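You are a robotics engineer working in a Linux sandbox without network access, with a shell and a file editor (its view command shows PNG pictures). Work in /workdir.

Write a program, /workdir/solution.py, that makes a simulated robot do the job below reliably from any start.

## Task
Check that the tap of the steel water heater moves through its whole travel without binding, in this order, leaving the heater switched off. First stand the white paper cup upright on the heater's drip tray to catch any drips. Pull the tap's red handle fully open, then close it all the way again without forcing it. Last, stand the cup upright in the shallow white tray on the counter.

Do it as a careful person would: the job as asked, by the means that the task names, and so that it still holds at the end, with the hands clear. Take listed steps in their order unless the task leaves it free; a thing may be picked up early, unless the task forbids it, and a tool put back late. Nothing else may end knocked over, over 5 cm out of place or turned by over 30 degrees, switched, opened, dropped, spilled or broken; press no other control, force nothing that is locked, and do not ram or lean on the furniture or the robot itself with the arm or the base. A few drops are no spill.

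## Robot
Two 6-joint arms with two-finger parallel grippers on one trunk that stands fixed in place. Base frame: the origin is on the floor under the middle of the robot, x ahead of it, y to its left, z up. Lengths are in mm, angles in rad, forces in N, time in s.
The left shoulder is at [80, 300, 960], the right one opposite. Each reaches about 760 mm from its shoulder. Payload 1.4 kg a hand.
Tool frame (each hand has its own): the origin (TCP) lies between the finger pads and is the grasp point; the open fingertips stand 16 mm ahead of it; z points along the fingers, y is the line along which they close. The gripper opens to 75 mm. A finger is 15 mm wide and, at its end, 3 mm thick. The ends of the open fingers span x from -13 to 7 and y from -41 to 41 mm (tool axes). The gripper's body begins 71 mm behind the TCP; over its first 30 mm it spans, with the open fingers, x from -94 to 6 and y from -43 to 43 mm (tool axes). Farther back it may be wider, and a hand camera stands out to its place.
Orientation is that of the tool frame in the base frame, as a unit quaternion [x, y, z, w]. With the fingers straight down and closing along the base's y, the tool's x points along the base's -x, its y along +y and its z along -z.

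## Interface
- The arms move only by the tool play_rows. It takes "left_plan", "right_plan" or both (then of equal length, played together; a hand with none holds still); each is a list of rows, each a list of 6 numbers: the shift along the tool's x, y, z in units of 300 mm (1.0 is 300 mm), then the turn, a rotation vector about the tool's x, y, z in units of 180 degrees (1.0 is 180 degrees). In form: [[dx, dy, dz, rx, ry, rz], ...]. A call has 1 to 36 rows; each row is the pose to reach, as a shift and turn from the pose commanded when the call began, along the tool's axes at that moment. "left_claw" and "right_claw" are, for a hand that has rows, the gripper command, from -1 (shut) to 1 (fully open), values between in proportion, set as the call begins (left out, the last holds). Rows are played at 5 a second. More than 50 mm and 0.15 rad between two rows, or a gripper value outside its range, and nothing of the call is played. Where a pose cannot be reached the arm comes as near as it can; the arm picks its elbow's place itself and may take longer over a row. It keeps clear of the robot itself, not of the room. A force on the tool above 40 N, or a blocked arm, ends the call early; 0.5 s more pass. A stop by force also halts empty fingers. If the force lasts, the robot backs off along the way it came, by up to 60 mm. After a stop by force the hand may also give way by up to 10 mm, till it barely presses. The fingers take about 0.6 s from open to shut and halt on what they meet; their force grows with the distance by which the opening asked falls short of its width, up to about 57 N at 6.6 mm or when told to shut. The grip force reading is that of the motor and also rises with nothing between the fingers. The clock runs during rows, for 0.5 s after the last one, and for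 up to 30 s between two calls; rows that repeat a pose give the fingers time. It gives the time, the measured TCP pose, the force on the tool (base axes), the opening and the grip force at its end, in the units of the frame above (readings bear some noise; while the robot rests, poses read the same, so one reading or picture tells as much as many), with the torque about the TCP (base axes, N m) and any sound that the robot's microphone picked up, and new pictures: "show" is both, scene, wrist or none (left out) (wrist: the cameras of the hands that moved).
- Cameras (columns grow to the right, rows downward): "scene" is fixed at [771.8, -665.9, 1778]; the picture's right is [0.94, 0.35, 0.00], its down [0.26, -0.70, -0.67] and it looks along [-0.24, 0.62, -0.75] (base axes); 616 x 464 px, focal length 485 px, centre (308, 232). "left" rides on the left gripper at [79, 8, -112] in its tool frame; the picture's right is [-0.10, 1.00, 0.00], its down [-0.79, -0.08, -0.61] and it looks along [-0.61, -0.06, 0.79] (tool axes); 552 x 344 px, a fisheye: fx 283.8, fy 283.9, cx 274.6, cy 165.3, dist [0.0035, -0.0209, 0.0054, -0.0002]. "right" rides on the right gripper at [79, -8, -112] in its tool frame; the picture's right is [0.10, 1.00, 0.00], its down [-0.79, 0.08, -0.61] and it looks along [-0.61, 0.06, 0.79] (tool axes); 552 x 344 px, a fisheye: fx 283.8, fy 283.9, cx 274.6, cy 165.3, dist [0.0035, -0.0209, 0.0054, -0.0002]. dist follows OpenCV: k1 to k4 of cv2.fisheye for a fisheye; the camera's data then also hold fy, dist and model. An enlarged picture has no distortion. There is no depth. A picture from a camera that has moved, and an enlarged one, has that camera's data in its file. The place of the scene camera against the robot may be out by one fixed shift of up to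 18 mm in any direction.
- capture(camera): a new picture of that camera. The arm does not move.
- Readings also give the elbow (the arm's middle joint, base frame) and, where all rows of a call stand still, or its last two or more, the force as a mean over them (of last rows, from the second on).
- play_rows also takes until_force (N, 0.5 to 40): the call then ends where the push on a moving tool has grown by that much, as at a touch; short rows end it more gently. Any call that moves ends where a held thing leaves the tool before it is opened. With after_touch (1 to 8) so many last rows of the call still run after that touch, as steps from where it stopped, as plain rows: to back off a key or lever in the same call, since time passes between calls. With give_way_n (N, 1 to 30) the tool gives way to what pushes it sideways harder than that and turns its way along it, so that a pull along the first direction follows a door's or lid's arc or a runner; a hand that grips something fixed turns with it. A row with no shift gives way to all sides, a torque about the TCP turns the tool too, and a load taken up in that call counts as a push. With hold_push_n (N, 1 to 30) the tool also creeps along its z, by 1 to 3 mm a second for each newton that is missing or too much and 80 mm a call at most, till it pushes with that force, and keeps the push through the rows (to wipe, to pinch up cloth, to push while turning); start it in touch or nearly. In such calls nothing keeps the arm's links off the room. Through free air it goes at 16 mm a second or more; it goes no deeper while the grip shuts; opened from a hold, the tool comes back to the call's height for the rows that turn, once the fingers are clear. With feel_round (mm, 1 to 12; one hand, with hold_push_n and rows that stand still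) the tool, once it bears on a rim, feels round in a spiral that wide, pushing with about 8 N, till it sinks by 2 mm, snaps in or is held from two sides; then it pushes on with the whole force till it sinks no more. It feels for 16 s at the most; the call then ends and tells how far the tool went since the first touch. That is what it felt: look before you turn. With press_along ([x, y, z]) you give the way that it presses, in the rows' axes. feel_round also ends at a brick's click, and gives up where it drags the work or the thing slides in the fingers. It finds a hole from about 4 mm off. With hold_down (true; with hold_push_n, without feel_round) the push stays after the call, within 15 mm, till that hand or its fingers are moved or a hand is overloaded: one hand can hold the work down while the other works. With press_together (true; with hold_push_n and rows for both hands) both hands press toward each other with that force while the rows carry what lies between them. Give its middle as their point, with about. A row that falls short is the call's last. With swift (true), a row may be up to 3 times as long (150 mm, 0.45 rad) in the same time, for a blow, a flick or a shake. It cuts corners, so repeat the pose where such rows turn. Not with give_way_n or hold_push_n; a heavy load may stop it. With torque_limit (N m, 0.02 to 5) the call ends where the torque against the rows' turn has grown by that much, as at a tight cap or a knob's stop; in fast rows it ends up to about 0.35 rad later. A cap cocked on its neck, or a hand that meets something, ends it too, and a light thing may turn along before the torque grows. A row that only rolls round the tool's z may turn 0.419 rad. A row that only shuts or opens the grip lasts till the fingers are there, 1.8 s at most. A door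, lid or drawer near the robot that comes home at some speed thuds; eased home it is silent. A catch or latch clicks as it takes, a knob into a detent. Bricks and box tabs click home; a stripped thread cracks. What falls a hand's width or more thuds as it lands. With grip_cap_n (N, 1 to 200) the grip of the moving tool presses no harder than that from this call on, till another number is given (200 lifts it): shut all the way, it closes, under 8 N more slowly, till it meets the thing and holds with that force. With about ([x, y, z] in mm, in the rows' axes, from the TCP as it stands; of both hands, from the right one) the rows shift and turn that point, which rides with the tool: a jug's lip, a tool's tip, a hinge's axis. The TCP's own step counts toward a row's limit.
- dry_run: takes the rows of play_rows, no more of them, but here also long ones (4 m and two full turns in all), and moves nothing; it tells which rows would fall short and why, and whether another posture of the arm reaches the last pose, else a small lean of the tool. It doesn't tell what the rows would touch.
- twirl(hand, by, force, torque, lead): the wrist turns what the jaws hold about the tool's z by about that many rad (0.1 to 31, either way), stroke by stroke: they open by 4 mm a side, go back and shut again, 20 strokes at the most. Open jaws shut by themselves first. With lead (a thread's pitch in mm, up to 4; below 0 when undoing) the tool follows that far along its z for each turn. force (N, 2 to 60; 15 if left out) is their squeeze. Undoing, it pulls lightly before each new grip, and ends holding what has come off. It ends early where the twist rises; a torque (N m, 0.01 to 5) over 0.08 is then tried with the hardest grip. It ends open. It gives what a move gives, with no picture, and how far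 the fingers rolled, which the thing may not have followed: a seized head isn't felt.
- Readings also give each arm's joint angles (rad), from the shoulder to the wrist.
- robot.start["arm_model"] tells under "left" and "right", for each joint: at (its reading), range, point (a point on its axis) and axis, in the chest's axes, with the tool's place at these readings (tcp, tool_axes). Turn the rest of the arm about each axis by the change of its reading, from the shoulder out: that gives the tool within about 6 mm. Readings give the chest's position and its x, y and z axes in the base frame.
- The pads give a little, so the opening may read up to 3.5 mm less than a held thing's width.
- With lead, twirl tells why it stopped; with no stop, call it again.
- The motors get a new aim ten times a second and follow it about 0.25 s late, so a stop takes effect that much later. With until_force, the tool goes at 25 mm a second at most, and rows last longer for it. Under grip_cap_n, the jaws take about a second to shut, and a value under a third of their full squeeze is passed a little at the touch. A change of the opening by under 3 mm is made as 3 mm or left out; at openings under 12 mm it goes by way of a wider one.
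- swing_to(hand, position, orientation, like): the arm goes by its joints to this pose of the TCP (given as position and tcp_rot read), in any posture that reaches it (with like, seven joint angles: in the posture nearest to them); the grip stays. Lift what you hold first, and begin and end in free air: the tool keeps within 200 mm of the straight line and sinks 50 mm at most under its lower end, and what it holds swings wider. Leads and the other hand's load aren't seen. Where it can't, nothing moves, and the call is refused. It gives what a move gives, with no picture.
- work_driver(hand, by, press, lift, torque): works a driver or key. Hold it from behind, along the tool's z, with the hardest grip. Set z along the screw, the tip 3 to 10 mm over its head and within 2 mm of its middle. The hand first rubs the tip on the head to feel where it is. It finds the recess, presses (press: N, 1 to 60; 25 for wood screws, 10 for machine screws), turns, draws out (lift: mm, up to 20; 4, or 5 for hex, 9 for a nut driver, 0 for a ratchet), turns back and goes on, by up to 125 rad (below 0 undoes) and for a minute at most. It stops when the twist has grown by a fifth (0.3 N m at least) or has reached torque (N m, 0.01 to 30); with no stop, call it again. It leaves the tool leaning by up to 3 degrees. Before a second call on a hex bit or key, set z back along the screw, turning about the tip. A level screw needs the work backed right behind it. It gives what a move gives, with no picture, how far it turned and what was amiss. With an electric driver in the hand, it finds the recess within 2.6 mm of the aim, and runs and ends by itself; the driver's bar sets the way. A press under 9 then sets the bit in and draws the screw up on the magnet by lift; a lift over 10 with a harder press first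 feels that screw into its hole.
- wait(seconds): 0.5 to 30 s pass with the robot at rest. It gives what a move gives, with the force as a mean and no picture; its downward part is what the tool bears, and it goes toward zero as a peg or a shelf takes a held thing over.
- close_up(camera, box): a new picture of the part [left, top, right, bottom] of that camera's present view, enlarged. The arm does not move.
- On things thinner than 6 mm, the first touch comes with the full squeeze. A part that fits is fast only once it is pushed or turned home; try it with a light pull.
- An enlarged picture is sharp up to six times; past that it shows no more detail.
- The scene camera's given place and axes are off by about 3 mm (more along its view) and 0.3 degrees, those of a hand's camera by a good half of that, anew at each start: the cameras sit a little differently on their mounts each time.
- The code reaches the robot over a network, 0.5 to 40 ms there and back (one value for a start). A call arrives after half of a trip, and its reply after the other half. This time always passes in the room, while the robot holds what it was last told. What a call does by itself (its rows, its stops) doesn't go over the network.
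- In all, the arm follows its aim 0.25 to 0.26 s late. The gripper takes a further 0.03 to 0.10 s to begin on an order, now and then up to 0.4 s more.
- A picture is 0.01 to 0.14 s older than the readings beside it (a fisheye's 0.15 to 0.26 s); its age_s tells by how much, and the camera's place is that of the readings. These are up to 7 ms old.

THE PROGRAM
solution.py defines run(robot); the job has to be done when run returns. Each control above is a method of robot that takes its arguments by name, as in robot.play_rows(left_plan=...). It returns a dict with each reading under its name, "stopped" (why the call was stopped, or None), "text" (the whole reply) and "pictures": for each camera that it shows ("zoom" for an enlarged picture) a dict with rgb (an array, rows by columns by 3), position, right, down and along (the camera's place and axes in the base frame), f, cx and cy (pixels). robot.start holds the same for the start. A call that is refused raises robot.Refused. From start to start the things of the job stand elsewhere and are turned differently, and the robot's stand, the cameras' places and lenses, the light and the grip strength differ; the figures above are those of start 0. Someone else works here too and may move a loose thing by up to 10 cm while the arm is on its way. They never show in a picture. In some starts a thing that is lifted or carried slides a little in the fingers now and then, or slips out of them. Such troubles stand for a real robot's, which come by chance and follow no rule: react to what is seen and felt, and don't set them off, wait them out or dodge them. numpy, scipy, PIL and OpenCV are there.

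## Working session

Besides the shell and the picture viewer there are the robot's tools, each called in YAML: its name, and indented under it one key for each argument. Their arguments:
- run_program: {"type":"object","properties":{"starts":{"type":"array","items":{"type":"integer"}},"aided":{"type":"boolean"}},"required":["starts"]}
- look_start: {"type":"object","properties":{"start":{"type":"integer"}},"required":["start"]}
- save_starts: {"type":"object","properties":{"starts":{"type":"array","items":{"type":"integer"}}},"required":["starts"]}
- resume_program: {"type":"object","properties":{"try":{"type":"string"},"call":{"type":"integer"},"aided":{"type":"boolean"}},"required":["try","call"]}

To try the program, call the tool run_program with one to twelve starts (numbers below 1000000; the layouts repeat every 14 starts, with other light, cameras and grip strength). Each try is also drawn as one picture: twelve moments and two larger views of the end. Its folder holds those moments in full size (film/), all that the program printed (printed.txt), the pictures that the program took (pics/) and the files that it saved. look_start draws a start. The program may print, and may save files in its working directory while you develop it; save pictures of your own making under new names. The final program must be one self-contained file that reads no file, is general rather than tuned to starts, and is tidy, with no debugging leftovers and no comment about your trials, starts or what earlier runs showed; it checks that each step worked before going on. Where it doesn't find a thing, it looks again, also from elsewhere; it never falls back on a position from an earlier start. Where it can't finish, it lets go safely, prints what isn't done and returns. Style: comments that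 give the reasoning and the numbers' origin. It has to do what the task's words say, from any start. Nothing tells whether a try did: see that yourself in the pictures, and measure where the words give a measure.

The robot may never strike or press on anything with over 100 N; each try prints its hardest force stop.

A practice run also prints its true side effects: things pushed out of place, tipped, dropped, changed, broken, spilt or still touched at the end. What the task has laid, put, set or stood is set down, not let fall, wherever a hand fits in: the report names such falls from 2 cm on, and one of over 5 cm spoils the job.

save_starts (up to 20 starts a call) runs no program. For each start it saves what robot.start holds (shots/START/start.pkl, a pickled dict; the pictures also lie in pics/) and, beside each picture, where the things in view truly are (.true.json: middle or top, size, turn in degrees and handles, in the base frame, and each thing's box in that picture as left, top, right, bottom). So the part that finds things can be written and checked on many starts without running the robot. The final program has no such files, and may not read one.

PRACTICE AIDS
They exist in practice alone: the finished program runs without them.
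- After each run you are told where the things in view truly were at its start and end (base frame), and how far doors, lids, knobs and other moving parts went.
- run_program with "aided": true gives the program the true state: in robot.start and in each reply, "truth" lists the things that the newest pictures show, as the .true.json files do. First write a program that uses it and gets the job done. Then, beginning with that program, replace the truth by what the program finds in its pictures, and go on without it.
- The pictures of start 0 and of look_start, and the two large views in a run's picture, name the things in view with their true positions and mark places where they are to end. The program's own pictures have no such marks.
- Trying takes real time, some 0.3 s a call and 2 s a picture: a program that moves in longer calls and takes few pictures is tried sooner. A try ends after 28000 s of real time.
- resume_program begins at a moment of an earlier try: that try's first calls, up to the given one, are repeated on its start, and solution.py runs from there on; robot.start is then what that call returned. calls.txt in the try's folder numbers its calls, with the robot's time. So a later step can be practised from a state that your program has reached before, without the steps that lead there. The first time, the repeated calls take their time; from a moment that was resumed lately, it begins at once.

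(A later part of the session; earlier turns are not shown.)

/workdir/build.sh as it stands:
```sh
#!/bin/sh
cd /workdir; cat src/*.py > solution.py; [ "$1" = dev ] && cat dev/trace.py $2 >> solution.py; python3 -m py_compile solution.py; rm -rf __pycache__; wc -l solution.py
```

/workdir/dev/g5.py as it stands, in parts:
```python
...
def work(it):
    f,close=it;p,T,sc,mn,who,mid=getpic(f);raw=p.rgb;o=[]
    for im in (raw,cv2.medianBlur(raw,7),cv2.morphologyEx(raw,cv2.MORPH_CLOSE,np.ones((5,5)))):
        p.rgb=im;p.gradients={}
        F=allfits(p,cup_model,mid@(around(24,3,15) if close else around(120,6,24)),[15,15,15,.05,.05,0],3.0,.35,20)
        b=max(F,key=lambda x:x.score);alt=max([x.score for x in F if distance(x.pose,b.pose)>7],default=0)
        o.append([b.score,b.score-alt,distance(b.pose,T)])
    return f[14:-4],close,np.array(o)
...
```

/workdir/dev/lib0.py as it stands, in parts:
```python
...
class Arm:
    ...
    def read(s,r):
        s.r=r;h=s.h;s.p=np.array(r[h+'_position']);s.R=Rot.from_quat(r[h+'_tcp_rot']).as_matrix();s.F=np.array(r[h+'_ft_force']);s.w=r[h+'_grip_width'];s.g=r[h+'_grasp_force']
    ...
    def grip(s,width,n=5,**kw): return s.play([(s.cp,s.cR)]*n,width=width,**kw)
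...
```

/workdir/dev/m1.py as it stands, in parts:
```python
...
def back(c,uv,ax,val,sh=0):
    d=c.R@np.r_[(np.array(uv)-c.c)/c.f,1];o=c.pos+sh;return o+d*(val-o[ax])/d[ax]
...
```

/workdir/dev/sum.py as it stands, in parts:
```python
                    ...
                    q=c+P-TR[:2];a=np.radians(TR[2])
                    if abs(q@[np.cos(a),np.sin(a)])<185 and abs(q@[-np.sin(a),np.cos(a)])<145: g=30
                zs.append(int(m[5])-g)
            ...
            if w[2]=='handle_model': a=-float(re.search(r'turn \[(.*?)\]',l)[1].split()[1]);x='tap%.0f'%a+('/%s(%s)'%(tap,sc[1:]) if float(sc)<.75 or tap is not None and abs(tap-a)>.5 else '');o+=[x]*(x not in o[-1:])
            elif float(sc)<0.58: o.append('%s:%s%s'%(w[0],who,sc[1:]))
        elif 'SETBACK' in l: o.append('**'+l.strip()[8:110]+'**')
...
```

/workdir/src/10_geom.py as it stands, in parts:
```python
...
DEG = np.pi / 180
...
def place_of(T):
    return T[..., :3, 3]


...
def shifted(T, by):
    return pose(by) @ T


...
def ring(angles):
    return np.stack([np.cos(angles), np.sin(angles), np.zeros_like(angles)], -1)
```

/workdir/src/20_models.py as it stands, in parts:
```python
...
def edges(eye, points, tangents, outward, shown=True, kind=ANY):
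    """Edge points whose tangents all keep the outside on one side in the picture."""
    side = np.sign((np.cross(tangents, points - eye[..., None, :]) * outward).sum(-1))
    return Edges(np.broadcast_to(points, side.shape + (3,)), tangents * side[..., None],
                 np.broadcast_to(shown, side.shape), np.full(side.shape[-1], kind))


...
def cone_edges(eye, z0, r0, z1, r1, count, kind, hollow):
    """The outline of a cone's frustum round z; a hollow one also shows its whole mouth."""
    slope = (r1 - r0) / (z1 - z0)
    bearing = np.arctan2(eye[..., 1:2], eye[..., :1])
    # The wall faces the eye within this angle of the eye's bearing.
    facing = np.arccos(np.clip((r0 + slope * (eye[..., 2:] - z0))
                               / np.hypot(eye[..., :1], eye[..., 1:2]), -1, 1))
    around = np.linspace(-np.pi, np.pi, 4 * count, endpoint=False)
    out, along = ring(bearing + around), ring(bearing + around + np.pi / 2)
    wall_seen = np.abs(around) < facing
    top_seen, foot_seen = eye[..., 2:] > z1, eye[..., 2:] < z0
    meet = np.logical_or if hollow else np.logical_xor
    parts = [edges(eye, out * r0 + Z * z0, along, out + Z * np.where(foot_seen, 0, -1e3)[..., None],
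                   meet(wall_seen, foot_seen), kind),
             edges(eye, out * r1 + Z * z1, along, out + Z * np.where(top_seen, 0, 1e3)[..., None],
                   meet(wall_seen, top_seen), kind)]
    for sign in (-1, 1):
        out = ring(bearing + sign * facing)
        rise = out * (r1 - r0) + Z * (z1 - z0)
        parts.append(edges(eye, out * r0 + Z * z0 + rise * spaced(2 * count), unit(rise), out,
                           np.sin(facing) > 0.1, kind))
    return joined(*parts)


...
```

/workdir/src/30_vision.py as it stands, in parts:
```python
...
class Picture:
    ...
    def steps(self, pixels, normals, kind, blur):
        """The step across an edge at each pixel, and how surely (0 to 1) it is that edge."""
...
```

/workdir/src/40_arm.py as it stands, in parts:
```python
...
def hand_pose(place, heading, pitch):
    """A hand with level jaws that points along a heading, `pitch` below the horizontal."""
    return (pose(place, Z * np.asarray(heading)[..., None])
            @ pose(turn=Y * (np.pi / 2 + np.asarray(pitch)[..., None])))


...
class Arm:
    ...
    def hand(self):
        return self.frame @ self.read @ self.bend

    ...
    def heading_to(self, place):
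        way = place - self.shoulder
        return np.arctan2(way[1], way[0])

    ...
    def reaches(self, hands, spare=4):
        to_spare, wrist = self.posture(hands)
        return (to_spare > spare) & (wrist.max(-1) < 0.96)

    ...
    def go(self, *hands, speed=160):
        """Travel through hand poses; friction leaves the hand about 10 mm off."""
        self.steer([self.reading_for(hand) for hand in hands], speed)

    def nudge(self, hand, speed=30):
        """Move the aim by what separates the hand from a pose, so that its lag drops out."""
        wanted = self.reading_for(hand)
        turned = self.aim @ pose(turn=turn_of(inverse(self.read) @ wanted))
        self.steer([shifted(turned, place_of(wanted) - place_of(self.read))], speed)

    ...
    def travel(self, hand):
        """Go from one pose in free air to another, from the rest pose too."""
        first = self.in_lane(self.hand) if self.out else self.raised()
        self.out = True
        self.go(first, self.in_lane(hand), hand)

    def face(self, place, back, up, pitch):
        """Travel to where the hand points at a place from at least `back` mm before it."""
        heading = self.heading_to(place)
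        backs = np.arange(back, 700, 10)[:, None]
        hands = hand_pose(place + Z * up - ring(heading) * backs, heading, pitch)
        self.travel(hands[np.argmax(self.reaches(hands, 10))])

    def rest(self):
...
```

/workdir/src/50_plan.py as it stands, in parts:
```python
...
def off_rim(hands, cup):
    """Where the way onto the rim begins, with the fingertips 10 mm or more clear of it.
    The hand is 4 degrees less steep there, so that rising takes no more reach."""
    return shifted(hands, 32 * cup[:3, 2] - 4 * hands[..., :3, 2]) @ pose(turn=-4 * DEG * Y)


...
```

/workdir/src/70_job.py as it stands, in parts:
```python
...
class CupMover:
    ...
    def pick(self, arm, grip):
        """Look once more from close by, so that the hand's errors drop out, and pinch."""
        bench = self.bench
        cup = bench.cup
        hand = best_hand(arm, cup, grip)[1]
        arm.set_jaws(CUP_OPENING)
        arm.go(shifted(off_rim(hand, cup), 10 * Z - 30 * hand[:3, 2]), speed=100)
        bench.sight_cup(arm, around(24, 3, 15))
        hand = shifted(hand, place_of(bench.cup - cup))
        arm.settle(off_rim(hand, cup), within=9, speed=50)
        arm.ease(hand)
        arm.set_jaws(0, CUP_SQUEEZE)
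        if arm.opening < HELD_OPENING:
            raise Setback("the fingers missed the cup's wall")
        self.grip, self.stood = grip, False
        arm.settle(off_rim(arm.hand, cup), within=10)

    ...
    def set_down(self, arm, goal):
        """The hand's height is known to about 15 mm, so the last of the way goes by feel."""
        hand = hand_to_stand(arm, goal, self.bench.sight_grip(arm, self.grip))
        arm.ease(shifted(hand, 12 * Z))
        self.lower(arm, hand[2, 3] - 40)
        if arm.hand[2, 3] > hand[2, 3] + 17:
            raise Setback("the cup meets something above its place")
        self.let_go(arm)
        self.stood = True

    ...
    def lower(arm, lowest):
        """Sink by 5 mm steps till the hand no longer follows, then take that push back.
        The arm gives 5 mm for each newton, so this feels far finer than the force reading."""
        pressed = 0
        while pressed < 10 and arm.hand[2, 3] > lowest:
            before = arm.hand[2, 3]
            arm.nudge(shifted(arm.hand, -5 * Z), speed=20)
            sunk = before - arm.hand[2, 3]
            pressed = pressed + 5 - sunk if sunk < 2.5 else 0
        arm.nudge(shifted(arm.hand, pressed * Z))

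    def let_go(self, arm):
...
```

View /tmp/m4.jpg

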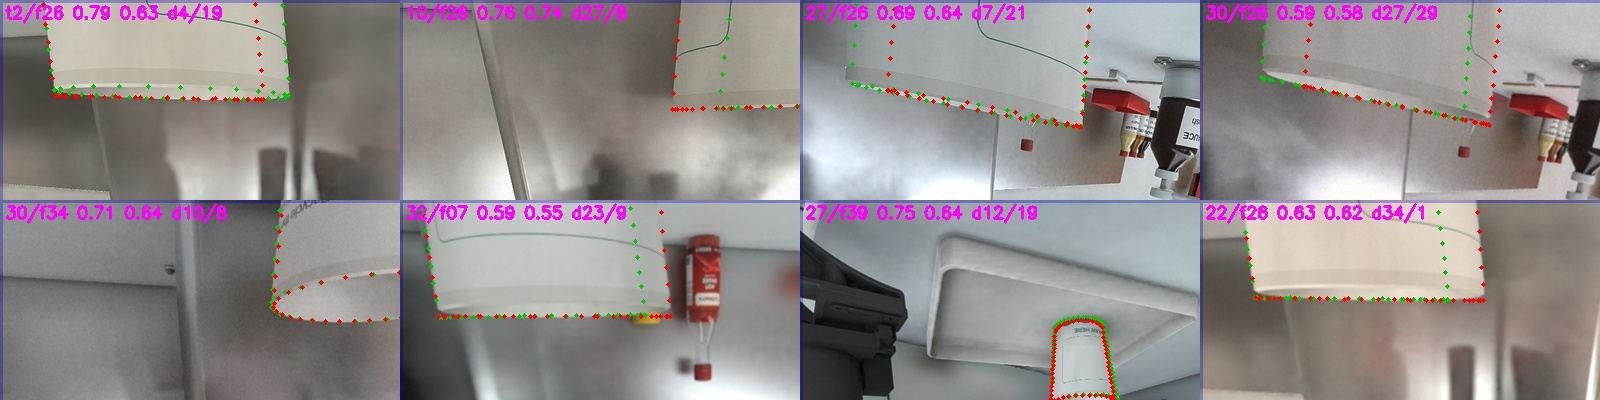

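```bash
cd /workdir && cat > dev/ed.py <<'EOF'
def sub(f,a,b):
    f='/workdir/'+f;s=open(f).read();assert s.count(a)==1,(f,s.count(a),a);open(f,'w').write(s.replace(a,b))
EOF
python3 - <<'EOF'
exec(open('/workdir/dev/ed.py').read())
sub('src/20_models.py','''    meet = np.logical_or if hollow else np.logical_xor
    parts = [edges(eye, out * r0 + Z * z0, along, out + Z * np.where(foot_seen, 0, -1e3)[..., None],
                   meet(wall_seen, foot_seen), kind),
             edges(eye, out * r1 + Z * z1, along, out + Z * np.where(top_seen, 0, 1e3)[..., None],
                   meet(wall_seen, top_seen), kind)]
''','''    # Seen within 3 degrees of edge-on, the mouth's two arcs would count one edge twice.
    mouth_seen = hollow & (eye[..., 2:] > z1 + 0.05 * away)
    parts = [edges(eye, out * r0 + Z * z0, along, np.where(foot_seen[..., None], out, -Z),
                   wall_seen ^ foot_seen, kind),
             edges(eye, out * r1 + Z * z1, along, np.where(top_seen[..., None], out, Z),
                   (wall_seen ^ top_seen) | mouth_seen, kind)]
''')
sub('src/20_models.py','''    bearing = np.arctan2(eye[..., 1:2], eye[..., :1])
    # The wall faces the eye within this angle of the eye's bearing.
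    facing = np.arccos(np.clip((r0 + slope * (eye[..., 2:] - z0))
                               / np.hypot(eye[..., :1], eye[..., 1:2]), -1, 1))
''','''    bearing, away = np.arctan2(eye[..., 1:2], eye[..., :1]), np.hypot(eye[..., :1], eye[..., 1:2])
    # The wall faces the eye within this angle of the eye's bearing.
    facing = np.arccos(np.clip((r0 + slope * (eye[..., 2:] - z0)) / away, -1, 1))
''')
EOF
python3 dev/g5.py | head -8;  python3 dev/g1.py | cut -c1-330 | (head -6; tail -1)
```

```text
close 0 81
0 score [0.33, 0.67, 0.68, 0.69, 0.69] 0.75 margin [0.01, 0.05, 0.06, 0.1, 0.1, 0.11, 0.12, 0.13] diff [0. 0. 0. 0. 0.]
1 score [0.24, 0.57, 0.6, 0.6, 0.61] 0.69 margin [0.0, 0.01, 0.04, 0.05, 0.06, 0.07, 0.07, 0.1] diff [ 4.4  4.9  5.   5.8 42.8]
2 score [0.3, 0.61, 0.61, 0.63, 0.63] 0.75 margin [0.01, 0.03, 0.07, 0.1, 0.11, 0.12, 0.13, 0.16] diff [ 4.8  4.8  5.5 15.4 23.8]
close 1 76
0 score [0.58, 0.61, 0.66, 0.66, 0.67] 0.74 margin [0.0, 0.01, 0.01, 0.01, 0.04, 0.05, 0.06, 0.06] diff [15.6 20.3 23.2 23.7 33.7]
1 score [0.51, 0.53, 0.58, 0.58, 0.59] 0.69 margin [0.01, 0.01, 0.02, 0.02, 0.06, 0.08, 0.08, 0.08] diff [22.3 23.1 23.7 25.7 33.7]
2 score [0.57, 0.63, 0.63, 0.63, 0.63] 0.74 margin [0.0, 0.01, 0.04, 0.04, 0.05, 0.05, 0.05, 0.06] diff [15.5 20.4 23.1 23.6 33.6]
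137
[[2.4, 0.48, -7.97, 37.87, 0.05], [4.0, 0.58, -4.71, 38.91, 0.59], [6.1, 0.66, -1.29, 40.09, 2.87], [7.0, 0.73, -0.03, 41.06, 6.12], [7.9, 0.79, 1.7, 41.88, 8.34], [9.02, 0.83, 6.05, 43.06, 17.97], [11.8, 0.86, 10.76, 46.36, 57.33]]
009_start4/f31 [3.2, 0.48, 4.21, 43.0, 13.13] 10
011_start29/f13 [4.0, 0.49, -1.93, 42.72, 46.09] None
011_start21/f37 [5.9, 0.49, 0.27, 41.87, 1.47] None
011_start31/f27 [7.7, 0.51, 4.12, 39.17, 2.02] None
```

```bash
cd /workdir && python3 - <<'EOF'
exec(open('/workdir/dev/ed.py').read())
sub('src/40_arm.py','''    def face(self, place, back, up, pitch):
        """Travel to where the hand points at a place from at least `back` mm before it."""
        heading = self.heading_to(place)
        backs = np.arange(back, 700, 10)[:, None]
        hands = hand_pose(place + Z * up - ring(heading) * backs, heading, pitch)
        self.travel(hands[np.argmax(self.reaches(hands, 10))])
''','''    def facing(self, place, heading, back, up, pitch):
        """The pose that heads for a place from `back` mm before it, or more if out of reach."""
        backs = np.arange(back, 700, 10)[:, None]
        hands = hand_pose(place + Z * up - ring(heading) * backs, heading, pitch)
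        return hands[np.argmax(self.reaches(hands, 10))]

    def face(self, place, back, up, pitch):
        self.travel(self.facing(place, self.heading_to(place), back, up, pitch))
''')
sub('src/70_job.py','''        """Look once more from close by, so that the hand's errors drop out, and pinch."""
''','''        """Look once more from just behind the grip, so that the hand's errors drop out, and
        pinch.  That look is steep enough for the camera to see into the cup's mouth."""
''')
sub('src/70_job.py','''        arm.go(shifted(off_rim(hand, cup), 10 * Z - 30 * hand[:3, 2]), speed=100)
''','''        heading = np.arctan2(hand[1, 2], hand[0, 2])
        arm.go(arm.facing(place_of(hand), heading, back=45, up=50, pitch=32 * DEG), speed=100)
''')
sub('src/70_job.py','''        self.lower(arm, hand[2, 3] - 40)
        if arm.hand[2, 3] > hand[2, 3] + 17:
''','''        if self.lower(arm, hand[2, 3] - 40) > hand[2, 3] + 18:
''')
sub('src/70_job.py','''        """Sink by 5 mm steps till the hand no longer follows, then take that push back.
        The arm gives 5 mm for each newton, so this feels far finer than the force reading."""
''','''        """Sink by 5 mm steps till the hand no longer follows, and give that height.  The arm
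        yields 5 mm to a newton, so this feels far finer than the force reading."""
''')
sub('src/70_job.py','''        arm.nudge(shifted(arm.hand, pressed * Z))
''','''        height = arm.hand[2, 3]
        arm.nudge(shifted(arm.hand, 0.7 * pressed * Z))  # or the hand would dip as it opens
        return height
''')
sub('dev/sum.py',"if abs(q@[np.cos(a),np.sin(a)])<185 and abs(q@[-np.sin(a),np.cos(a)])<145: g=30",
"rm=min(148-abs(q@[np.cos(a),np.sin(a)]),108-abs(q@[-np.sin(a),np.cos(a)]));g=4 if rm>40 else 30 if rm>-37 else g")
sub('dev/sum.py',"            elif float(sc)<0.58: o.append('%s:%s%s'%(w[0],who,sc[1:]))",
"""            elif float(sc)<0.58 and who!='scene_fits': o.append('%s:%s%s'%(w[0],who,sc[1:]))
            if w[2]=='tray_model' and who!='scene_fits': o.append('handtray'+w[0]+sc[1:])
            if w[2]=='cup_model' and float(sc)>.55:
                q=np.array(re.findall(r'\\[(.*?)\\]',l)[0].split(),float)
                if who=='sight_cup' and np.linalg.norm(q-lastq)>17: o.append('JUMP%d@%s'%(np.linalg.norm(q-lastq),w[0]))
                lastq=q""")
EOF
./build.sh dev; python3 dev/sum.py 011 | grep -o "^[0-9]*:\|JUMP[^ ]*" | tr '\n' ' '; grep "FIT tray" runs/012_start27/log.txt | cut -c1-140;grep "FIT" runs/012_start30/log.txt | tail -10| cut -c1-90
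```

```text
1333 solution.py
20: 21: 22: 23: 24: 26: 27: 28: 29: 30: JUMP27@f26 31: 32: JUMP26@f07   f22 FIT tray_model scene_fits<find_tray<cup_in_tray 0.52 [   2.5 -423.6    0.3] axis [-0.1 -0. ] turn [ 0.  -0.1 18.6] 2.0s
  f23 FIT tray_model scene_fits<find_tray<cup_in_tray 0.56 [   1.9 -423.4    0.4] axis [-0. -0.] turn [ 0.  -0.1 18.8] 0.1s
  f24 FIT tray_model scene_fits<find_tray<cup_in_tray 0.47 [ 262.  -369.1   -0.1] axis [ 0. -0.] turn [0.  0.  0.4] 1.9s
  f25 FIT tray_model scene_fits<find_tray<cup_in_tray 0.42 [ 262.7 -367.9   -0.1] axis [ 0. -0.] turn [0.  0.  0.1] 0.1s
  f26 FIT tray_model scene_fits<find_tray<cup_in_tray 0.38 [267.7 604.1   0.1] axis [-0. -0.] turn [ -0.   -0.  154.1] 1.8s
  f27 FIT tray_model scene_fits<find_tray<cup_in_tray 0.34 [252.7 570.4   0.2] axis [-0. -0.] turn [ -0.   -0.  154.2] 0.1s
  f29 FIT tray_model find_tray<cup_in_tray 0.86 [  -3.6 -431.7   -2.7] axis [0.3 0.8] turn [-0.8  0.5 18.5] 2.6s
  f34 FIT tray_model scene_fits<tray_has_moved<move 0.44 [   2.6 -423.4    0.2] axis [-0. -0.] turn [ 0.  -0.  18.7] 0.3s
  f35 FIT tray_model scene_fits<tray_has_moved<move 0.48 [   2.  -423.5    0.5] axis [-0.1 -0.1] turn [ 0.  -0.1 18.7] 0.1s
  f39 FIT tray_model scene_fits<find_tray<cup_in_tray 0.50 [ 261.9 -369.1   -0. ] axis [ 0. -0.] turn [0.  0.  0.4] 2.1s
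  f40 FIT tray_model scene_fits<find_tray<cup_in_tray 0.44 [ 262.6 -368.    -0.1] axis [ 0. -0.] turn [0.  0.  0.1] 0.1s
  f41 FIT tray_model scene_fits<find_tray<cup_in_tray 0.48 [ -11.4 -427.8   -0.1] axis [-0.  0.] turn [-0.  -0.  18.7] 2.0s
  f42 FIT tray_model scene_fits<find_tray<cup_in_tray 0.53 [   2.2 -423.    -0. ] axis [-0.  -0.1] turn [ 0.1 -0.  18.8] 0.1s
  f43 FIT tray_model scene_fits<find_tray<cup_in_tray 0.41 [ 261.5 -278.8    0.1] axis [-0. -0.] turn [ 0.  -0.   0.1] 1.8s
  f44 FIT tray_model scene_fits<find_tray<cup_in_tray 0.32 [ 262.7 -261.9   -0.2] axis [ 0. -0.] turn [0. 0. 0.] 0.1s
  f46 FIT tray_model find_tray<cup_in_tray 0.79 [  -2.7 -432.1   -3.8] axis [0.5 0.7] turn [-0.6  0.6 18.5] 2.7s
  f38 FIT cup_model scene_fits<find_cup<cup_in_tray 0.42 [-103.8  428.6  105. ] axis [0. 0
  f39 FIT cup_model scene_fits<find_cup<cup_in_tray 0.24 [-94.9 477.8 105. ] axis [0. 0.] 
  f40 FIT cup_model scene_fits<find_cup<cup_in_tray 0.38 [ 28.7 557.6 104.9] axis [-0. -0.
  f41 FIT cup_model scene_fits<find_cup<cup_in_tray 0.24 [ 19.1 513.7 105. ] axis [-0. -0.
  f42 FIT cup_model scene_fits<find_cup<cup_in_tray 0.36 [ 292.7 -591.7  105.1] axis [-0. 
  f43 FIT cup_model scene_fits<find_cup<cup_in_tray 0.21 [ 283.4 -612.8  105.1] axis [0. 0
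  f44 FIT model sight_heater<bring<find_cup 0.81 [-5.8  1.5 -2.3] axis [0.7 0.3] turn [-0.
  f45 FIT cup_model find_cup<cup_in_tray 0.63 [ -64.9 -406.2  110.3] axis [0.3 0.2] turn [
  f46 FIT tray_model scene_fits<find_tray<cup_in_tray 0.57 [ -82.6 -413.     0. ] axis [-0
  f47 FIT tray_model scene_fits<find_tray<cup_in_tray 0.63 [ -81.1 -412.5   -0.3] axis [ 0
```

```bash
cd /workdir && cat > src/00_doc.py <<'EOF'
"""Check the water heater's tap: stand the paper cup on the drip tray, open the tap fully,
close it again, and stand the cup in the white tray.

Things are found by fitting their edges to the pictures.  The scene camera finds the heater,
which fixes the frame for everything else.  A hand truly lies some degrees and up to 30 mm
from its readings, so its own camera corrects it, on the heater or the cup, before each grip.
The force readings are swamped by the joints' friction, so a touch is felt as the soft arm
falling behind its steps.  Every step is checked by sight and repeated if it didn't work.
"""

EOF
./build.sh dev
```

```text
1343 solution.py
```

run_program:
  starts: [33,34,35,36,37,38,40,41,42,43,44,45]
  aided: true

```text
start 33: the program ran to its end; ended at 234 s after 156 calls; force stops 0; side effects: none; picture: runs/013_start33/film.png
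truly, at the start (base frame, mm): paper cup middle [499.0, 247.0, 913.0], turned -3.0 degrees; hot water drip tray top [660.0, 70.0, 884.0], turned -90.0 degrees; hot water tap middle [700.0, 70.0, 1182.0], turned to 0.0 degrees (shut 0.0, open 60.0); tasting tray top [636.0, -301.0, 864.0], turned 86.0 degrees; tasting tray middle [636.0, -301.0, 875.0], turned 86.0 degrees; sauce cupboard door middle [479.0, -201.0, 471.0], turned to 0.0 degrees (shut 0.0, open 105.0)
truly, at the end (base frame, mm): paper cup middle [653.0, -296.0, 917.0], turned -47.0 degrees; hot water drip tray top [660.0, 70.0, 884.0], turned -90.0 degrees; hot water tap middle [700.0, 70.0, 1182.0], turned to -0.0 degrees (shut 0.0, open 60.0); tasting tray top [636.0, -301.0, 864.0], turned 86.0 degrees; tasting tray middle [636.0, -301.0, 875.0], turned 86.0 degrees; sauce cupboard door middle [479.0, -201.0, 471.0], turned to 0.0 degrees (shut 0.0, open 105.0)
truly, parts that move: hot water tap turns from 0 (shut) to 60 (open) degrees: 0 at the start, 0 to 60 on the way, -0 at the end; sauce cupboard door turns from 0 (shut) to 105 (open) degrees: 0 at the start, 0 to 0 on the way, 0 at the end; instant water heater power switch turns from 0 (shut) to 90 (open) degrees: 0 at the start, 0 to 0 on the way, 0 at the end; soy sauce pump plunger slides from 0 (shut) to 13 (open) mm: -0 at the start, -0 to -0 on the way, -0 at the end; dial turns from 0 (shut) to 355 (open) degrees: 0 at the start, 0 to 0 on the way, 0 at the end
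Done: the tap moved through its whole travel and is shut again.

start 34: the program ran to its end; ended at 267 s after 170 calls; force stops 0; side effects: none; picture: runs/013_start34/film.png
truly, at the start (base frame, mm): paper cup middle [555.0, 431.0, 913.0], turned 14.0 degrees; hot water drip tray top [660.0, 70.0, 884.0], turned -90.0 degrees; hot water tap middle [700.0, 70.0, 1182.0], turned to 0.0 degrees (shut 0.0, open 60.0); tasting tray top [597.0, -230.0, 864.0], turned -11.0 degrees; tasting tray middle [597.0, -230.0, 875.0], turned -11.0 degrees; sauce dish middle [590.0, 750.0, 874.0], turned 180.0 degrees; noodle boiler power switch middle [487.0, -685.0, 920.0], turned to 0.0 degrees (shut 0.0, open 90.0); sauce cupboard door middle [479.0, -201.0, 471.0], turned to 0.0 degrees (shut 0.0, open 105.0); soy sauce pump plunger middle [696.0, 590.0, 1064.0], slid to -0.0 (shut 0.0, open 13.0)
truly, at the end (base frame, mm): paper cup middle [541.0, -187.0, 917.0], turned -39.0 degrees; hot water drip tray top [660.0, 70.0, 884.0], turned -90.0 degrees; hot water tap middle [700.0, 70.0, 1182.0], turned to -0.0 degrees (shut 0.0, open 60.0); tasting tray middle [597.0, -230.0, 875.0], turned -11.0 degrees; sauce dish middle [590.0, 750.0, 874.0], turned 180.0 degrees; noodle boiler power switch middle [487.0, -685.0, 920.0], turned to 0.0 degrees (shut 0.0, open 90.0); sauce cupboard door middle [479.0, -201.0, 471.0], turned to 0.0 degrees (shut 0.0, open 105.0); soy sauce pump plunger middle [696.0, 590.0, 1064.0], slid to -0.0 (shut 0.0, open 13.0)
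truly, parts that move: hot water tap turns from 0 (shut) to 60 (open) degrees: 0 at the start, 0 to 60 on the way, -0 at the end; noodle boiler power switch turns from 0 (shut) to 90 (open) degrees: 0 at the start, 0 to 0 on the way, 0 at the end; sauce cupboard door turns from 0 (shut) to 105 (open) degrees: 0 at the start, 0 to 0 on the way, 0 at the end; soy sauce pump plunger slides from 0 (shut) to 13 (open) mm: -0 at the start, -0 to -0 on the way, -0 at the end; instant water heater power switch turns from 0 (shut) to 90 (open) degrees: 0 at the start, 0 to 0 on the way, 0 at the end; dial turns from 0 (shut) to 355 (open) degrees: 0 at the start, 0 to 0 on the way, 0 at the end
Setback: the cup is not to be seen
Done: the tap moved through its whole travel and is shut again.

start 35: the program ran to its end; ended at 260 s after 168 calls; force stops 0; side effects: none; picture: runs/013_start35/film.png
truly, at the start (base frame, mm): paper cup middle [548.0, 358.0, 913.0], turned 168.0 degrees; hot water drip tray top [660.0, 120.0, 884.0], turned -90.0 degrees; hot water tap middle [700.0, 120.0, 1182.0], turned to 0.0 degrees (shut 0.0, open 60.0); tasting tray top [582.0, -242.0, 864.0], turned -37.0 degrees; tasting tray middle [582.0, -242.0, 875.0], turned -37.0 degrees; sauce dish middle [590.0, 800.0, 874.0], turned 180.0 degrees; noodle boiler power switch middle [487.0, -635.0, 920.0], turned to 0.0 degrees (shut 0.0, open 90.0); soy sauce pump plunger middle [696.0, 640.0, 1064.0], slid to -0.0 (shut 0.0, open 13.0)
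truly, at the end (base frame, mm): paper cup middle [548.0, -176.0, 917.0], turned 128.0 degrees; hot water drip tray top [660.0, 120.0, 884.0], turned -90.0 degrees; hot water tap middle [700.0, 120.0, 1182.0], turned to -0.0 degrees (shut 0.0, open 60.0); tasting tray middle [582.0, -242.0, 875.0], turned -37.0 degrees; noodle boiler power switch middle [487.0, -635.0, 920.0], turned to 0.0 degrees (shut 0.0, open 90.0); sauce dish middle [590.0, 800.0, 874.0], turned 180.0 degrees
truly, parts that move: hot water tap turns from 0 (shut) to 60 (open) degrees: 0 at the start, 0 to 60 on the way, -0 at the end; noodle boiler power switch turns from 0 (shut) to 90 (open) degrees: 0 at the start, 0 to 0 on the way, 0 at the end; soy sauce pump plunger slides from 0 (shut) to 13 (open) mm: -0 at the start, -0 to -0 on the way, -0 at the end; instant water heater power switch turns from 0 (shut) to 90 (open) degrees: 0 at the start, 0 to 0 on the way, 0 at the end
Done: the tap moved through its whole travel and is shut again.

start 36: the program ran to its end; ended at 239 s after 158 calls; force stops 0; side effects: none; picture: runs/013_start36/film.png
truly, at the start (base frame, mm): paper cup middle [778.0, 360.0, 913.0], turned -147.0 degrees; hot water drip tray top [710.0, 120.0, 884.0], turned -90.0 degrees; hot water tap middle [750.0, 120.0, 1182.0], turned to 0.0 degrees (shut 0.0, open 60.0); tasting tray top [642.0, -258.0, 864.0], turned 167.0 degrees; tasting tray middle [642.0, -258.0, 875.0], turned 167.0 degrees; noodle boiler power switch middle [537.0, -635.0, 920.0], turned to 0.0 degrees (shut 0.0, open 90.0)
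truly, at the end (base frame, mm): paper cup middle [578.0, -205.0, 917.0], turned 175.0 degrees; hot water drip tray top [710.0, 120.0, 884.0], turned -90.0 degrees; hot water tap middle [750.0, 120.0, 1182.0], turned to 0.2 degrees (shut 0.0, open 60.0); tasting tray top [642.0, -258.0, 864.0], turned 167.0 degrees; tasting tray middle [642.0, -258.0, 875.0], turned 167.0 degrees; noodle boiler power switch middle [537.0, -635.0, 920.0], turned to 0.0 degrees (shut 0.0, open 90.0)
truly, parts that move: hot water tap turns from 0 (shut) to 60 (open) degrees: 0 at the start, 0 to 60 on the way, 0.2 at the end; noodle boiler power switch turns from 0 (shut) to 90 (open) degrees: 0 at the start, 0 to 0 on the way, 0 at the end; instant water heater power switch turns from 0 (shut) to 90 (open) degrees: 0 at the start, 0 to 0 on the way, 0 at the end; soy sauce pump plunger slides from 0 (shut) to 13 (open) mm: -0 at the start, -0 to -0 on the way, -0 at the end; dial turns from 0 (shut) to 355 (open) degrees: 0 at the start, 0 to 0 on the way, 0 at the end
Done: the tap moved through its whole travel and is shut again.

start 37: the program ran to its end; ended at 276 s after 179 calls; force stops 0; side effects: none; picture: runs/013_start37/film.png
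truly, at the start (base frame, mm): paper cup middle [544.0, 350.0, 913.0], turned -103.0 degrees; hot water drip tray top [660.0, 20.0, 884.0], turned -90.0 degrees; hot water tap middle [700.0, 20.0, 1182.0], turned to 0.0 degrees (shut 0.0, open 60.0); tasting tray top [712.0, -336.0, 864.0], turned -8.0 degrees; sauce dish middle [590.0, 700.0, 874.0], turned 180.0 degrees; tasting tray middle [712.0, -336.0, 875.0], turned -8.0 degrees; soy sauce pump plunger middle [696.0, 540.0, 1064.0], slid to -0.0 (shut 0.0, open 13.0); sauce dish middle [710.0, 700.0, 874.0], turned 180.0 degrees; sauce cupboard door middle [479.0, -251.0, 471.0], turned to 0.0 degrees (shut 0.0, open 105.0)
truly, at the end (base frame, mm): paper cup middle [705.0, -330.0, 917.0], turned -160.0 degrees; hot water drip tray top [660.0, 20.0, 884.0], turned -90.0 degrees; hot water tap middle [700.0, 20.0, 1182.0], turned to -0.0 degrees (shut 0.0, open 60.0); tasting tray top [712.0, -336.0, 864.0], turned -8.0 degrees; sauce dish middle [590.0, 700.0, 874.0], turned 180.0 degrees; tasting tray middle [712.0, -336.0, 875.0], turned -8.0 degrees; soy sauce pump plunger middle [696.0, 540.0, 1064.0], slid to -0.0 (shut 0.0, open 13.0); sauce dish middle [710.0, 700.0, 874.0], turned 180.0 degrees; sauce cupboard door middle [479.0, -251.0, 471.0], turned to 0.0 degrees (shut 0.0, open 105.0)
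truly, parts that move: hot water tap turns from 0 (shut) to 60 (open) degrees: 0 at the start, 0 to 60 on the way, -0 at the end; soy sauce pump plunger slides from 0 (shut) to 13 (open) mm: -0 at the start, -0 to -0 on the way, -0 at the end; sauce cupboard door turns from 0 (shut) to 105 (open) degrees: 0 at the start, 0 to 0 on the way, 0 at the end; instant water heater power switch turns from 0 (shut) to 90 (open) degrees: 0 at the start, 0 to 0 on the way, 0 at the end; dial turns from 0 (shut) to 355 (open) degrees: 0 at the start, 0 to 0 on the way, 0 at the end
Setback: the cup is not to be seen
Done: the tap moved through its whole travel and is shut again.

start 38: the program ran to its end; ended at 229 s after 155 calls; force stops 0; side effects: none; picture: runs/013_start38/film.png
truly, at the start (base frame, mm): paper cup middle [710.0, 297.0, 913.0], turned 42.0 degrees; hot water drip tray top [660.0, 70.0, 884.0], turned -90.0 degrees; hot water tap middle [700.0, 70.0, 1182.0], turned to 0.0 degrees (shut 0.0, open 60.0); tasting tray top [696.0, -280.0, 864.0], turned 100.0 degrees; tasting tray middle [696.0, -280.0, 875.0], turned 100.0 degrees; noodle boiler power switch middle [487.0, -685.0, 920.0], turned to 0.0 degrees (shut 0.0, open 90.0); sauce cupboard door middle [479.0, -201.0, 471.0], turned to 0.0 degrees (shut 0.0, open 105.0); tasting bowl middle [629.0, 244.0, 515.0], turned -88.0 degrees
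truly, at the end (base frame, mm): paper cup middle [698.0, -267.0, 917.0], turned -4.0 degrees; hot water drip tray top [660.0, 70.0, 884.0], turned -90.0 degrees; hot water tap middle [700.0, 70.0, 1182.0], turned to -0.0 degrees (shut 0.0, open 60.0); tasting tray top [696.0, -280.0, 864.0], turned 100.0 degrees; tasting tray middle [696.0, -280.0, 875.0], turned 100.0 degrees; noodle boiler power switch middle [487.0, -685.0, 920.0], turned to 0.0 degrees (shut 0.0, open 90.0); sauce cupboard door middle [479.0, -201.0, 471.0], turned to 0.0 degrees (shut 0.0, open 105.0); tasting bowl middle [629.0, 244.0, 515.0], turned -88.0 degrees
truly, parts that move: hot water tap turns from 0 (shut) to 60 (open) degrees: 0 at the start, 0 to 60 on the way, -0 at the end; noodle boiler power switch turns from 0 (shut) to 90 (open) degrees: 0 at the start, 0 to 0 on the way, 0 at the end; sauce cupboard door turns from 0 (shut) to 105 (open) degrees: 0 at the start, 0 to 0 on the way, 0 at the end; instant water heater power switch turns from 0 (shut) to 90 (open) degrees: 0 at the start, 0 to 0 on the way, 0 at the end; soy sauce pump plunger slides from 0 (shut) to 13 (open) mm: -0 at the start, -0 to -0 on the way, -0 at the end; dial turns from 0 (shut) to 355 (open) degrees: 0 at the start, 0 to 0 on the way, 0 at the end
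Done: the tap moved through its whole travel and is shut again.

start 40: the program ran to its end; ended at 242 s after 161 calls; force stops 0; side effects: none; picture: runs/013_start40/film.png
truly, at the start (base frame, mm): paper cup middle [562.0, 523.0, 913.0], turned -41.0 degrees; hot water drip tray top [660.0, 120.0, 884.0], turned -90.0 degrees; hot water tap middle [700.0, 120.0, 1182.0], turned to 0.0 degrees (shut 0.0, open 60.0); tasting tray top [659.0, -221.0, 864.0], turned -75.0 degrees; tasting tray middle [659.0, -221.0, 875.0], turned -75.0 degrees; noodle boiler power switch middle [487.0, -635.0, 920.0], turned to 0.0 degrees (shut 0.0, open 90.0); sauce dish middle [590.0, 800.0, 874.0], turned 180.0 degrees; sauce cupboard door middle [479.0, -151.0, 471.0], turned to 0.0 degrees (shut 0.0, open 105.0)
truly, at the end (base frame, mm): paper cup middle [601.0, -151.0, 917.0], turned -79.0 degrees; hot water drip tray top [660.0, 120.0, 884.0], turned -90.0 degrees; hot water tap middle [700.0, 120.0, 1182.0], turned to -0.0 degrees (shut 0.0, open 60.0); tasting tray top [659.0, -221.0, 864.0], turned -75.0 degrees; tasting tray middle [659.0, -221.0, 875.0], turned -75.0 degrees; noodle boiler power switch middle [487.0, -635.0, 920.0], turned to 0.0 degrees (shut 0.0, open 90.0); sauce dish middle [590.0, 800.0, 874.0], turned 180.0 degrees; sauce cupboard door middle [479.0, -151.0, 471.0], turned to 0.0 degrees (shut 0.0, open 105.0)
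truly, parts that move: hot water tap turns from 0 (shut) to 60 (open) degrees: 0 at the start, 0 to 60 on the way, -0 at the end; noodle boiler power switch turns from 0 (shut) to 90 (open) degrees: 0 at the start, 0 to 0 on the way, 0 at the end; sauce cupboard door turns from 0 (shut) to 105 (open) degrees: 0 at the start, 0 to 0 on the way, 0 at the end; instant water heater power switch turns from 0 (shut) to 90 (open) degrees: 0 at the start, 0 to 0 on the way, 0 at the end; soy sauce pump plunger slides from 0 (shut) to 13 (open) mm: -0 at the start, -0 to -0 on the way, -0 at the end; dial turns from 0 (shut) to 355 (open) degrees: 0 at the start, 0 to 0 on the way, 0 at the end
Done: the tap moved through its whole travel and is shut again.

start 41: the program ran to its end; ended at 261 s after 176 calls; force stops 0; side effects: none; picture: runs/013_start41/film.png
truly, at the start (base frame, mm): paper cup middle [676.0, 505.0, 913.0], turned -41.0 degrees; hot water drip tray top [660.0, 120.0, 884.0], turned -90.0 degrees; hot water tap middle [700.0, 120.0, 1182.0], turned to 0.0 degrees (shut 0.0, open 60.0); tasting tray top [701.0, -302.0, 864.0], turned -161.0 degrees; tasting tray middle [701.0, -302.0, 875.0], turned -161.0 degrees; sauce dish middle [590.0, 800.0, 874.0], turned 180.0 degrees; soy sauce pump plunger middle [696.0, 640.0, 1064.0], slid to -0.0 (shut 0.0, open 13.0); sauce cupboard door middle [479.0, -151.0, 471.0], turned to 0.0 degrees (shut 0.0, open 105.0)
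truly, at the end (base frame, mm): paper cup middle [710.0, -304.0, 917.0], turned -156.0 degrees; hot water drip tray top [660.0, 120.0, 884.0], turned -90.0 degrees; hot water tap middle [700.0, 120.0, 1182.0], turned to -0.0 degrees (shut 0.0, open 60.0); tasting tray top [701.0, -302.0, 864.0], turned -161.0 degrees; tasting tray middle [701.0, -302.0, 875.0], turned -161.0 degrees; sauce dish middle [590.0, 800.0, 874.0], turned 180.0 degrees; soy sauce pump plunger middle [696.0, 640.0, 1064.0], slid to -0.0 (shut 0.0, open 13.0); sauce cupboard door middle [479.0, -151.0, 471.0], turned to 0.0 degrees (shut 0.0, open 105.0)
truly, parts that move: hot water tap turns from 0 (shut) to 60 (open) degrees: 0 at the start, 0 to 60 on the way, -0 at the end; soy sauce pump plunger slides from 0 (shut) to 13 (open) mm: -0 at the start, -0 to -0 on the way, -0 at the end; sauce cupboard door turns from 0 (shut) to 105 (open) degrees: 0 at the start, 0 to 0 on the way, 0 at the end; instant water heater power switch turns from 0 (shut) to 90 (open) degrees: 0 at the start, 0 to 0 on the way, 0 at the end; dial turns from 0 (shut) to 355 (open) degrees: 0 at the start, 0 to 0 on the way, 0 at the end; noodle boiler power switch turns from 0 (shut) to 90 (open) degrees: 0 at the start, 0 to 0 on the way, 0 at the end; noodle boiler left basket lift slides from 0 (shut) to 165 (open) mm: 0 at the start, 0 to 0 on the way, 0 at the end
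Done: the tap moved through its whole travel and is shut again.

start 42: the program ran to its end; ended at 238 s after 159 calls; force stops 0; side effects: none; picture: runs/013_start42/film.png
truly, at the start (base frame, mm): paper cup middle [511.0, 311.0, 913.0], turned 160.0 degrees; hot water drip tray top [660.0, 20.0, 884.0], turned -90.0 degrees; hot water tap middle [700.0, 20.0, 1182.0], turned to 0.0 degrees (shut 0.0, open 60.0); tasting tray top [603.0, -277.0, 864.0], turned 30.0 degrees; tasting tray middle [603.0, -277.0, 875.0], turned 30.0 degrees
truly, at the end (base frame, mm): paper cup middle [621.0, -277.0, 917.0], turned 116.0 degrees; hot water drip tray top [660.0, 20.0, 884.0], turned -90.0 degrees; hot water tap middle [700.0, 20.0, 1182.0], turned to -0.0 degrees (shut 0.0, open 60.0); tasting tray top [603.0, -277.0, 864.0], turned 30.0 degrees; tasting tray middle [603.0, -277.0, 875.0], turned 30.0 degrees
truly, parts that move: hot water tap turns from 0 (shut) to 60 (open) degrees: 0 at the start, 0 to 60 on the way, -0 at the end; instant water heater power switch turns from 0 (shut) to 90 (open) degrees: 0 at the start, 0 to 0 on the way, 0 at the end; soy sauce pump plunger slides from 0 (shut) to 13 (open) mm: -0 at the start, -0 to -0 on the way, -0 at the end; dial turns from 0 (shut) to 355 (open) degrees: 0 at the start, 0 to 0 on the way, 0 at the end
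Done: the tap moved through its whole travel and is shut again.

start 43: the program ran to its end; ended at 243 s after 161 calls; force stops 0; side effects: none; picture: runs/013_start43/film.png
truly, at the start (base frame, mm): paper cup middle [550.0, 425.0, 913.0], turned -106.0 degrees; hot water drip tray top [660.0, 70.0, 884.0], turned -90.0 degrees; hot water tap middle [700.0, 70.0, 1182.0], turned to 0.0 degrees (shut 0.0, open 60.0); tasting tray top [688.0, -267.0, 864.0], turned 145.0 degrees; tasting tray middle [688.0, -267.0, 875.0], turned 145.0 degrees; sauce dish middle [590.0, 750.0, 874.0], turned 180.0 degrees; soy sauce pump plunger middle [696.0, 590.0, 1064.0], slid to -0.0 (shut 0.0, open 13.0); sauce cupboard door middle [479.0, -201.0, 471.0], turned to 0.0 degrees (shut 0.0, open 105.0); sauce dish middle [710.0, 750.0, 874.0], turned 180.0 degrees
truly, at the end (base frame, mm): paper cup middle [701.0, -257.0, 917.0], turned -171.0 degrees; hot water drip tray top [660.0, 70.0, 884.0], turned -90.0 degrees; hot water tap middle [700.0, 70.0, 1182.0], turned to -0.0 degrees (shut 0.0, open 60.0); tasting tray middle [688.0, -267.0, 875.0], turned 145.0 degrees; sauce dish middle [590.0, 750.0, 874.0], turned 180.0 degrees; soy sauce pump plunger middle [696.0, 590.0, 1064.0], slid to -0.0 (shut 0.0, open 13.0); sauce cupboard door middle [479.0, -201.0, 471.0], turned to 0.0 degrees (shut 0.0, open 105.0); sauce dish middle [710.0, 750.0, 874.0], turned 180.0 degrees
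truly, parts that move: hot water tap turns from 0 (shut) to 60 (open) degrees: 0 at the start, 0 to 60 on the way, -0 at the end; soy sauce pump plunger slides from 0 (shut) to 13 (open) mm: -0 at the start, -0 to -0 on the way, -0 at the end; sauce cupboard door turns from 0 (shut) to 105 (open) degrees: 0 at the start, 0 to 0 on the way, 0 at the end; instant water heater power switch turns from 0 (shut) to 90 (open) degrees: 0 at the start, 0 to 0 on the way, 0 at the end; dial turns from 0 (shut) to 355 (open) degrees: 0 at the start, 0 to 0 on the way, 0 at the end
Done: the tap moved through its whole travel and is shut again.

start 44: the program ran to its end; ended at 230 s after 157 calls; force stops 0; side effects: none; picture: runs/013_start44/film.png
truly, at the start (base frame, mm): paper cup middle [591.0, 303.0, 913.0], turned -141.0 degrees; hot water drip tray top [660.0, 120.0, 884.0], turned -90.0 degrees; hot water tap middle [700.0, 120.0, 1182.0], turned to 0.0 degrees (shut 0.0, open 60.0); tasting tray top [618.0, -290.0, 864.0], turned 171.0 degrees; tasting tray middle [618.0, -290.0, 875.0], turned 171.0 degrees; noodle boiler power switch middle [487.0, -635.0, 920.0], turned to 0.0 degrees (shut 0.0, open 90.0); tasting bowl middle [629.0, 294.0, 515.0], turned -88.0 degrees; sauce cupboard door middle [479.0, -151.0, 471.0], turned to 0.0 degrees (shut 0.0, open 105.0)
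truly, at the end (base frame, mm): paper cup middle [639.0, -291.0, 917.0], turned 160.0 degrees; hot water drip tray top [660.0, 120.0, 884.0], turned -90.0 degrees; hot water tap middle [700.0, 120.0, 1182.0], turned to -0.0 degrees (shut 0.0, open 60.0); tasting tray top [618.0, -290.0, 864.0], turned 171.0 degrees; tasting tray middle [618.0, -290.0, 875.0], turned 171.0 degrees; noodle boiler power switch middle [487.0, -635.0, 920.0], turned to 0.0 degrees (shut 0.0, open 90.0); tasting bowl middle [629.0, 294.0, 515.0], turned -88.0 degrees; sauce cupboard door middle [479.0, -151.0, 471.0], turned to 0.0 degrees (shut 0.0, open 105.0)
truly, parts that move: hot water tap turns from 0 (shut) to 60 (open) degrees: 0 at the start, 0 to 60 on the way, -0 at the end; noodle boiler power switch turns from 0 (shut) to 90 (open) degrees: 0 at the start, 0 to 0 on the way, 0 at the end; sauce cupboard door turns from 0 (shut) to 105 (open) degrees: 0 at the start, 0 to 0 on the way, 0 at the end; instant water heater power switch turns from 0 (shut) to 90 (open) degrees: 0 at the start, 0 to 0 on the way, 0 at the end; soy sauce pump plunger slides from 0 (shut) to 13 (open) mm: -0 at the start, -0 to -0 on the way, -0 at the end; dial turns from 0 (shut) to 355 (open) degrees: 0 at the start, 0 to 0 on the way, 0 at the end; noodle boiler left basket lift slides from 0 (shut) to 165 (open) mm: 0 at the start, 0 to 0 on the way, 0 at the end
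Done: the tap moved through its whole travel and is shut again.

start 45: the program ran to its end; ended at 245 s after 167 calls; force stops 0; side effects: none; picture: runs/013_start45/film.png
truly, at the start (base frame, mm): paper cup middle [694.0, 245.0, 913.0], turned -99.0 degrees; hot water drip tray top [660.0, 70.0, 884.0], turned -90.0 degrees; hot water tap middle [700.0, 70.0, 1182.0], turned to 0.0 degrees (shut 0.0, open 60.0); tasting tray top [615.0, -333.0, 864.0], turned 20.0 degrees; tasting tray middle [615.0, -333.0, 875.0], turned 20.0 degrees; sauce cupboard door middle [479.0, -201.0, 471.0], turned to 0.0 degrees (shut 0.0, open 105.0); tasting bowl middle [629.0, 244.0, 515.0], turned -88.0 degrees
truly, at the end (base frame, mm): paper cup middle [635.0, -335.0, 917.0], turned -155.0 degrees; hot water drip tray top [660.0, 70.0, 884.0], turned -90.0 degrees; hot water tap middle [700.0, 70.0, 1182.0], turned to -0.0 degrees (shut 0.0, open 60.0); tasting tray top [615.0, -333.0, 864.0], turned 20.0 degrees; tasting tray middle [615.0, -333.0, 875.0], turned 20.0 degrees; sauce cupboard door middle [479.0, -201.0, 471.0], turned to 0.0 degrees (shut 0.0, open 105.0); tasting bowl middle [629.0, 244.0, 515.0], turned -88.0 degrees
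truly, parts that move: hot water tap turns from 0 (shut) to 60 (open) degrees: 0 at the start, 0 to 60 on the way, -0 at the end; sauce cupboard door turns from 0 (shut) to 105 (open) degrees: 0 at the start, 0 to 0 on the way, 0 at the end; instant water heater power switch turns from 0 (shut) to 90 (open) degrees: 0 at the start, 0 to 0 on the way, 0 at the end; soy sauce pump plunger slides from 0 (shut) to 13 (open) mm: -0 at the start, -0 to -0 on the way, -0 at the end; dial turns from 0 (shut) to 355 (open) degrees: 0 at the start, 0 to 0 on the way, 0 at the end; noodle boiler left basket lift slides from 0 (shut) to 165 (open) mm: 0 at the start, 0 to 0 on the way, 0 at the end
Done: the tap moved through its whole travel and is shut again.
```

```bash
cd /workdir && python3 dev/sum.py 013 | sed 's/tap-\?0 | w2[0-9] tap60 | w2[0-9] tap-\?0/TAPOK/' | cut -c1-600
```

```text
33: 231s | L p30 w6.6 mv4 z22..54 t5 w6.6 put(-41,12) d0 t0 TAPOK | R p20 w7.9 mv3 z21..51 t5 w7.9 put(-48,-368) d2 t0
34: 264s MOVED83@pick<move f07:sight_cup.26 **sight_cup<pick<move the cup is not to be seen** f09:find_cup.32 | L p30 w6.3 mv2 z19..52 t5 w6.1 put(-42,9) d0 t0 TAPOK | L p26 w5.5 mv4 z19..46 t5 w5.5 put(-160,-259) d2 t0
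35: 258s | L p30 w8.5 mv2 z21..43 t4 w8.3 put(-40,3) d0 t0 TAPOK | L p24 w6.8 mv1 z21..46 t5 w6.6 put(-152,-296) d0 t0
36: 236s | L p15 w9.6 mv6 z18..46 t11 w7.8 put(-44,6) d1 t0 TAPOK | L p18 w7.2 mv3 z17..49 t5 w6.9 put(-172,-326) d1 t0
37: 273s MOVED94@pick<move f07:sight_cup.38 **sight_cup<pick<move the cup is not to be seen** f09:find_cup.35 | L p30 w5.8 mv1 z15..39 t5 w5.9 put(-42,10) d1 t0 TAPOK | R p28 w7.4 mv2 z19..58 t7 w6.1 put(5,-351) d1 t0
38: 226s | L p30 w8.6 mv1 z16..51 t14 w6.7 put(-55,3) d1 t0 TAPOK | R p26 w8.3 mv2 f27:sight_grip.56 z26..63 t7 w8.3 put(-1,-337) d1 t0
40: 238s | L p30 w7.8 mv4 f08:sight_grip.51 z19..41 t4 w7.8 put(-41,7) d0 t0 TAPOK | L p24 w7.8 mv6 z18..50 t5 w7.8 put(-99,-271) d0 t0
41: 258s | L p30 w7.8 mv3 z17..43 t4 w7.8 put(-47,0) d0 t0 TAPOK | R p21 w9.9 mv1 z9..57 t19 w8.0 put(10,-424) d0 t0
42: 235s | L p29 w6.8 mv4 z19..43 t4 w6.8 put(-47,6) d0 t0 TAPOK | R p28 w5.8 mv1 z21..54 t5 w5.4 put(-79,-297) d0 t0
43: 240s | L p30 w8.1 mv1 z19..45 t3 w8.1 put(-40,15) d1 t0 TAPOK | R p17 w6.1 mv2 z21..53 t8 w5.5 put(1,-327) d0 t0
44: 227s | L p30 w5.6 mv3 z24..43 t3 w5.6 put(-48,-1) d0 t0 TAPOK | R p21 w6.3 mv3 z9..55 t9 w6.3 put(-61,-411) d0 t0
45: 243s | L p30 w8.6 mv3 z18..42 t6 w8.5 put(-44,7) d0 t0 TAPOK | R p21 w7.9 mv9 f27:sight_grip.57 z12..57 t14 w7.4 put(-66,-406) d1 t0
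```

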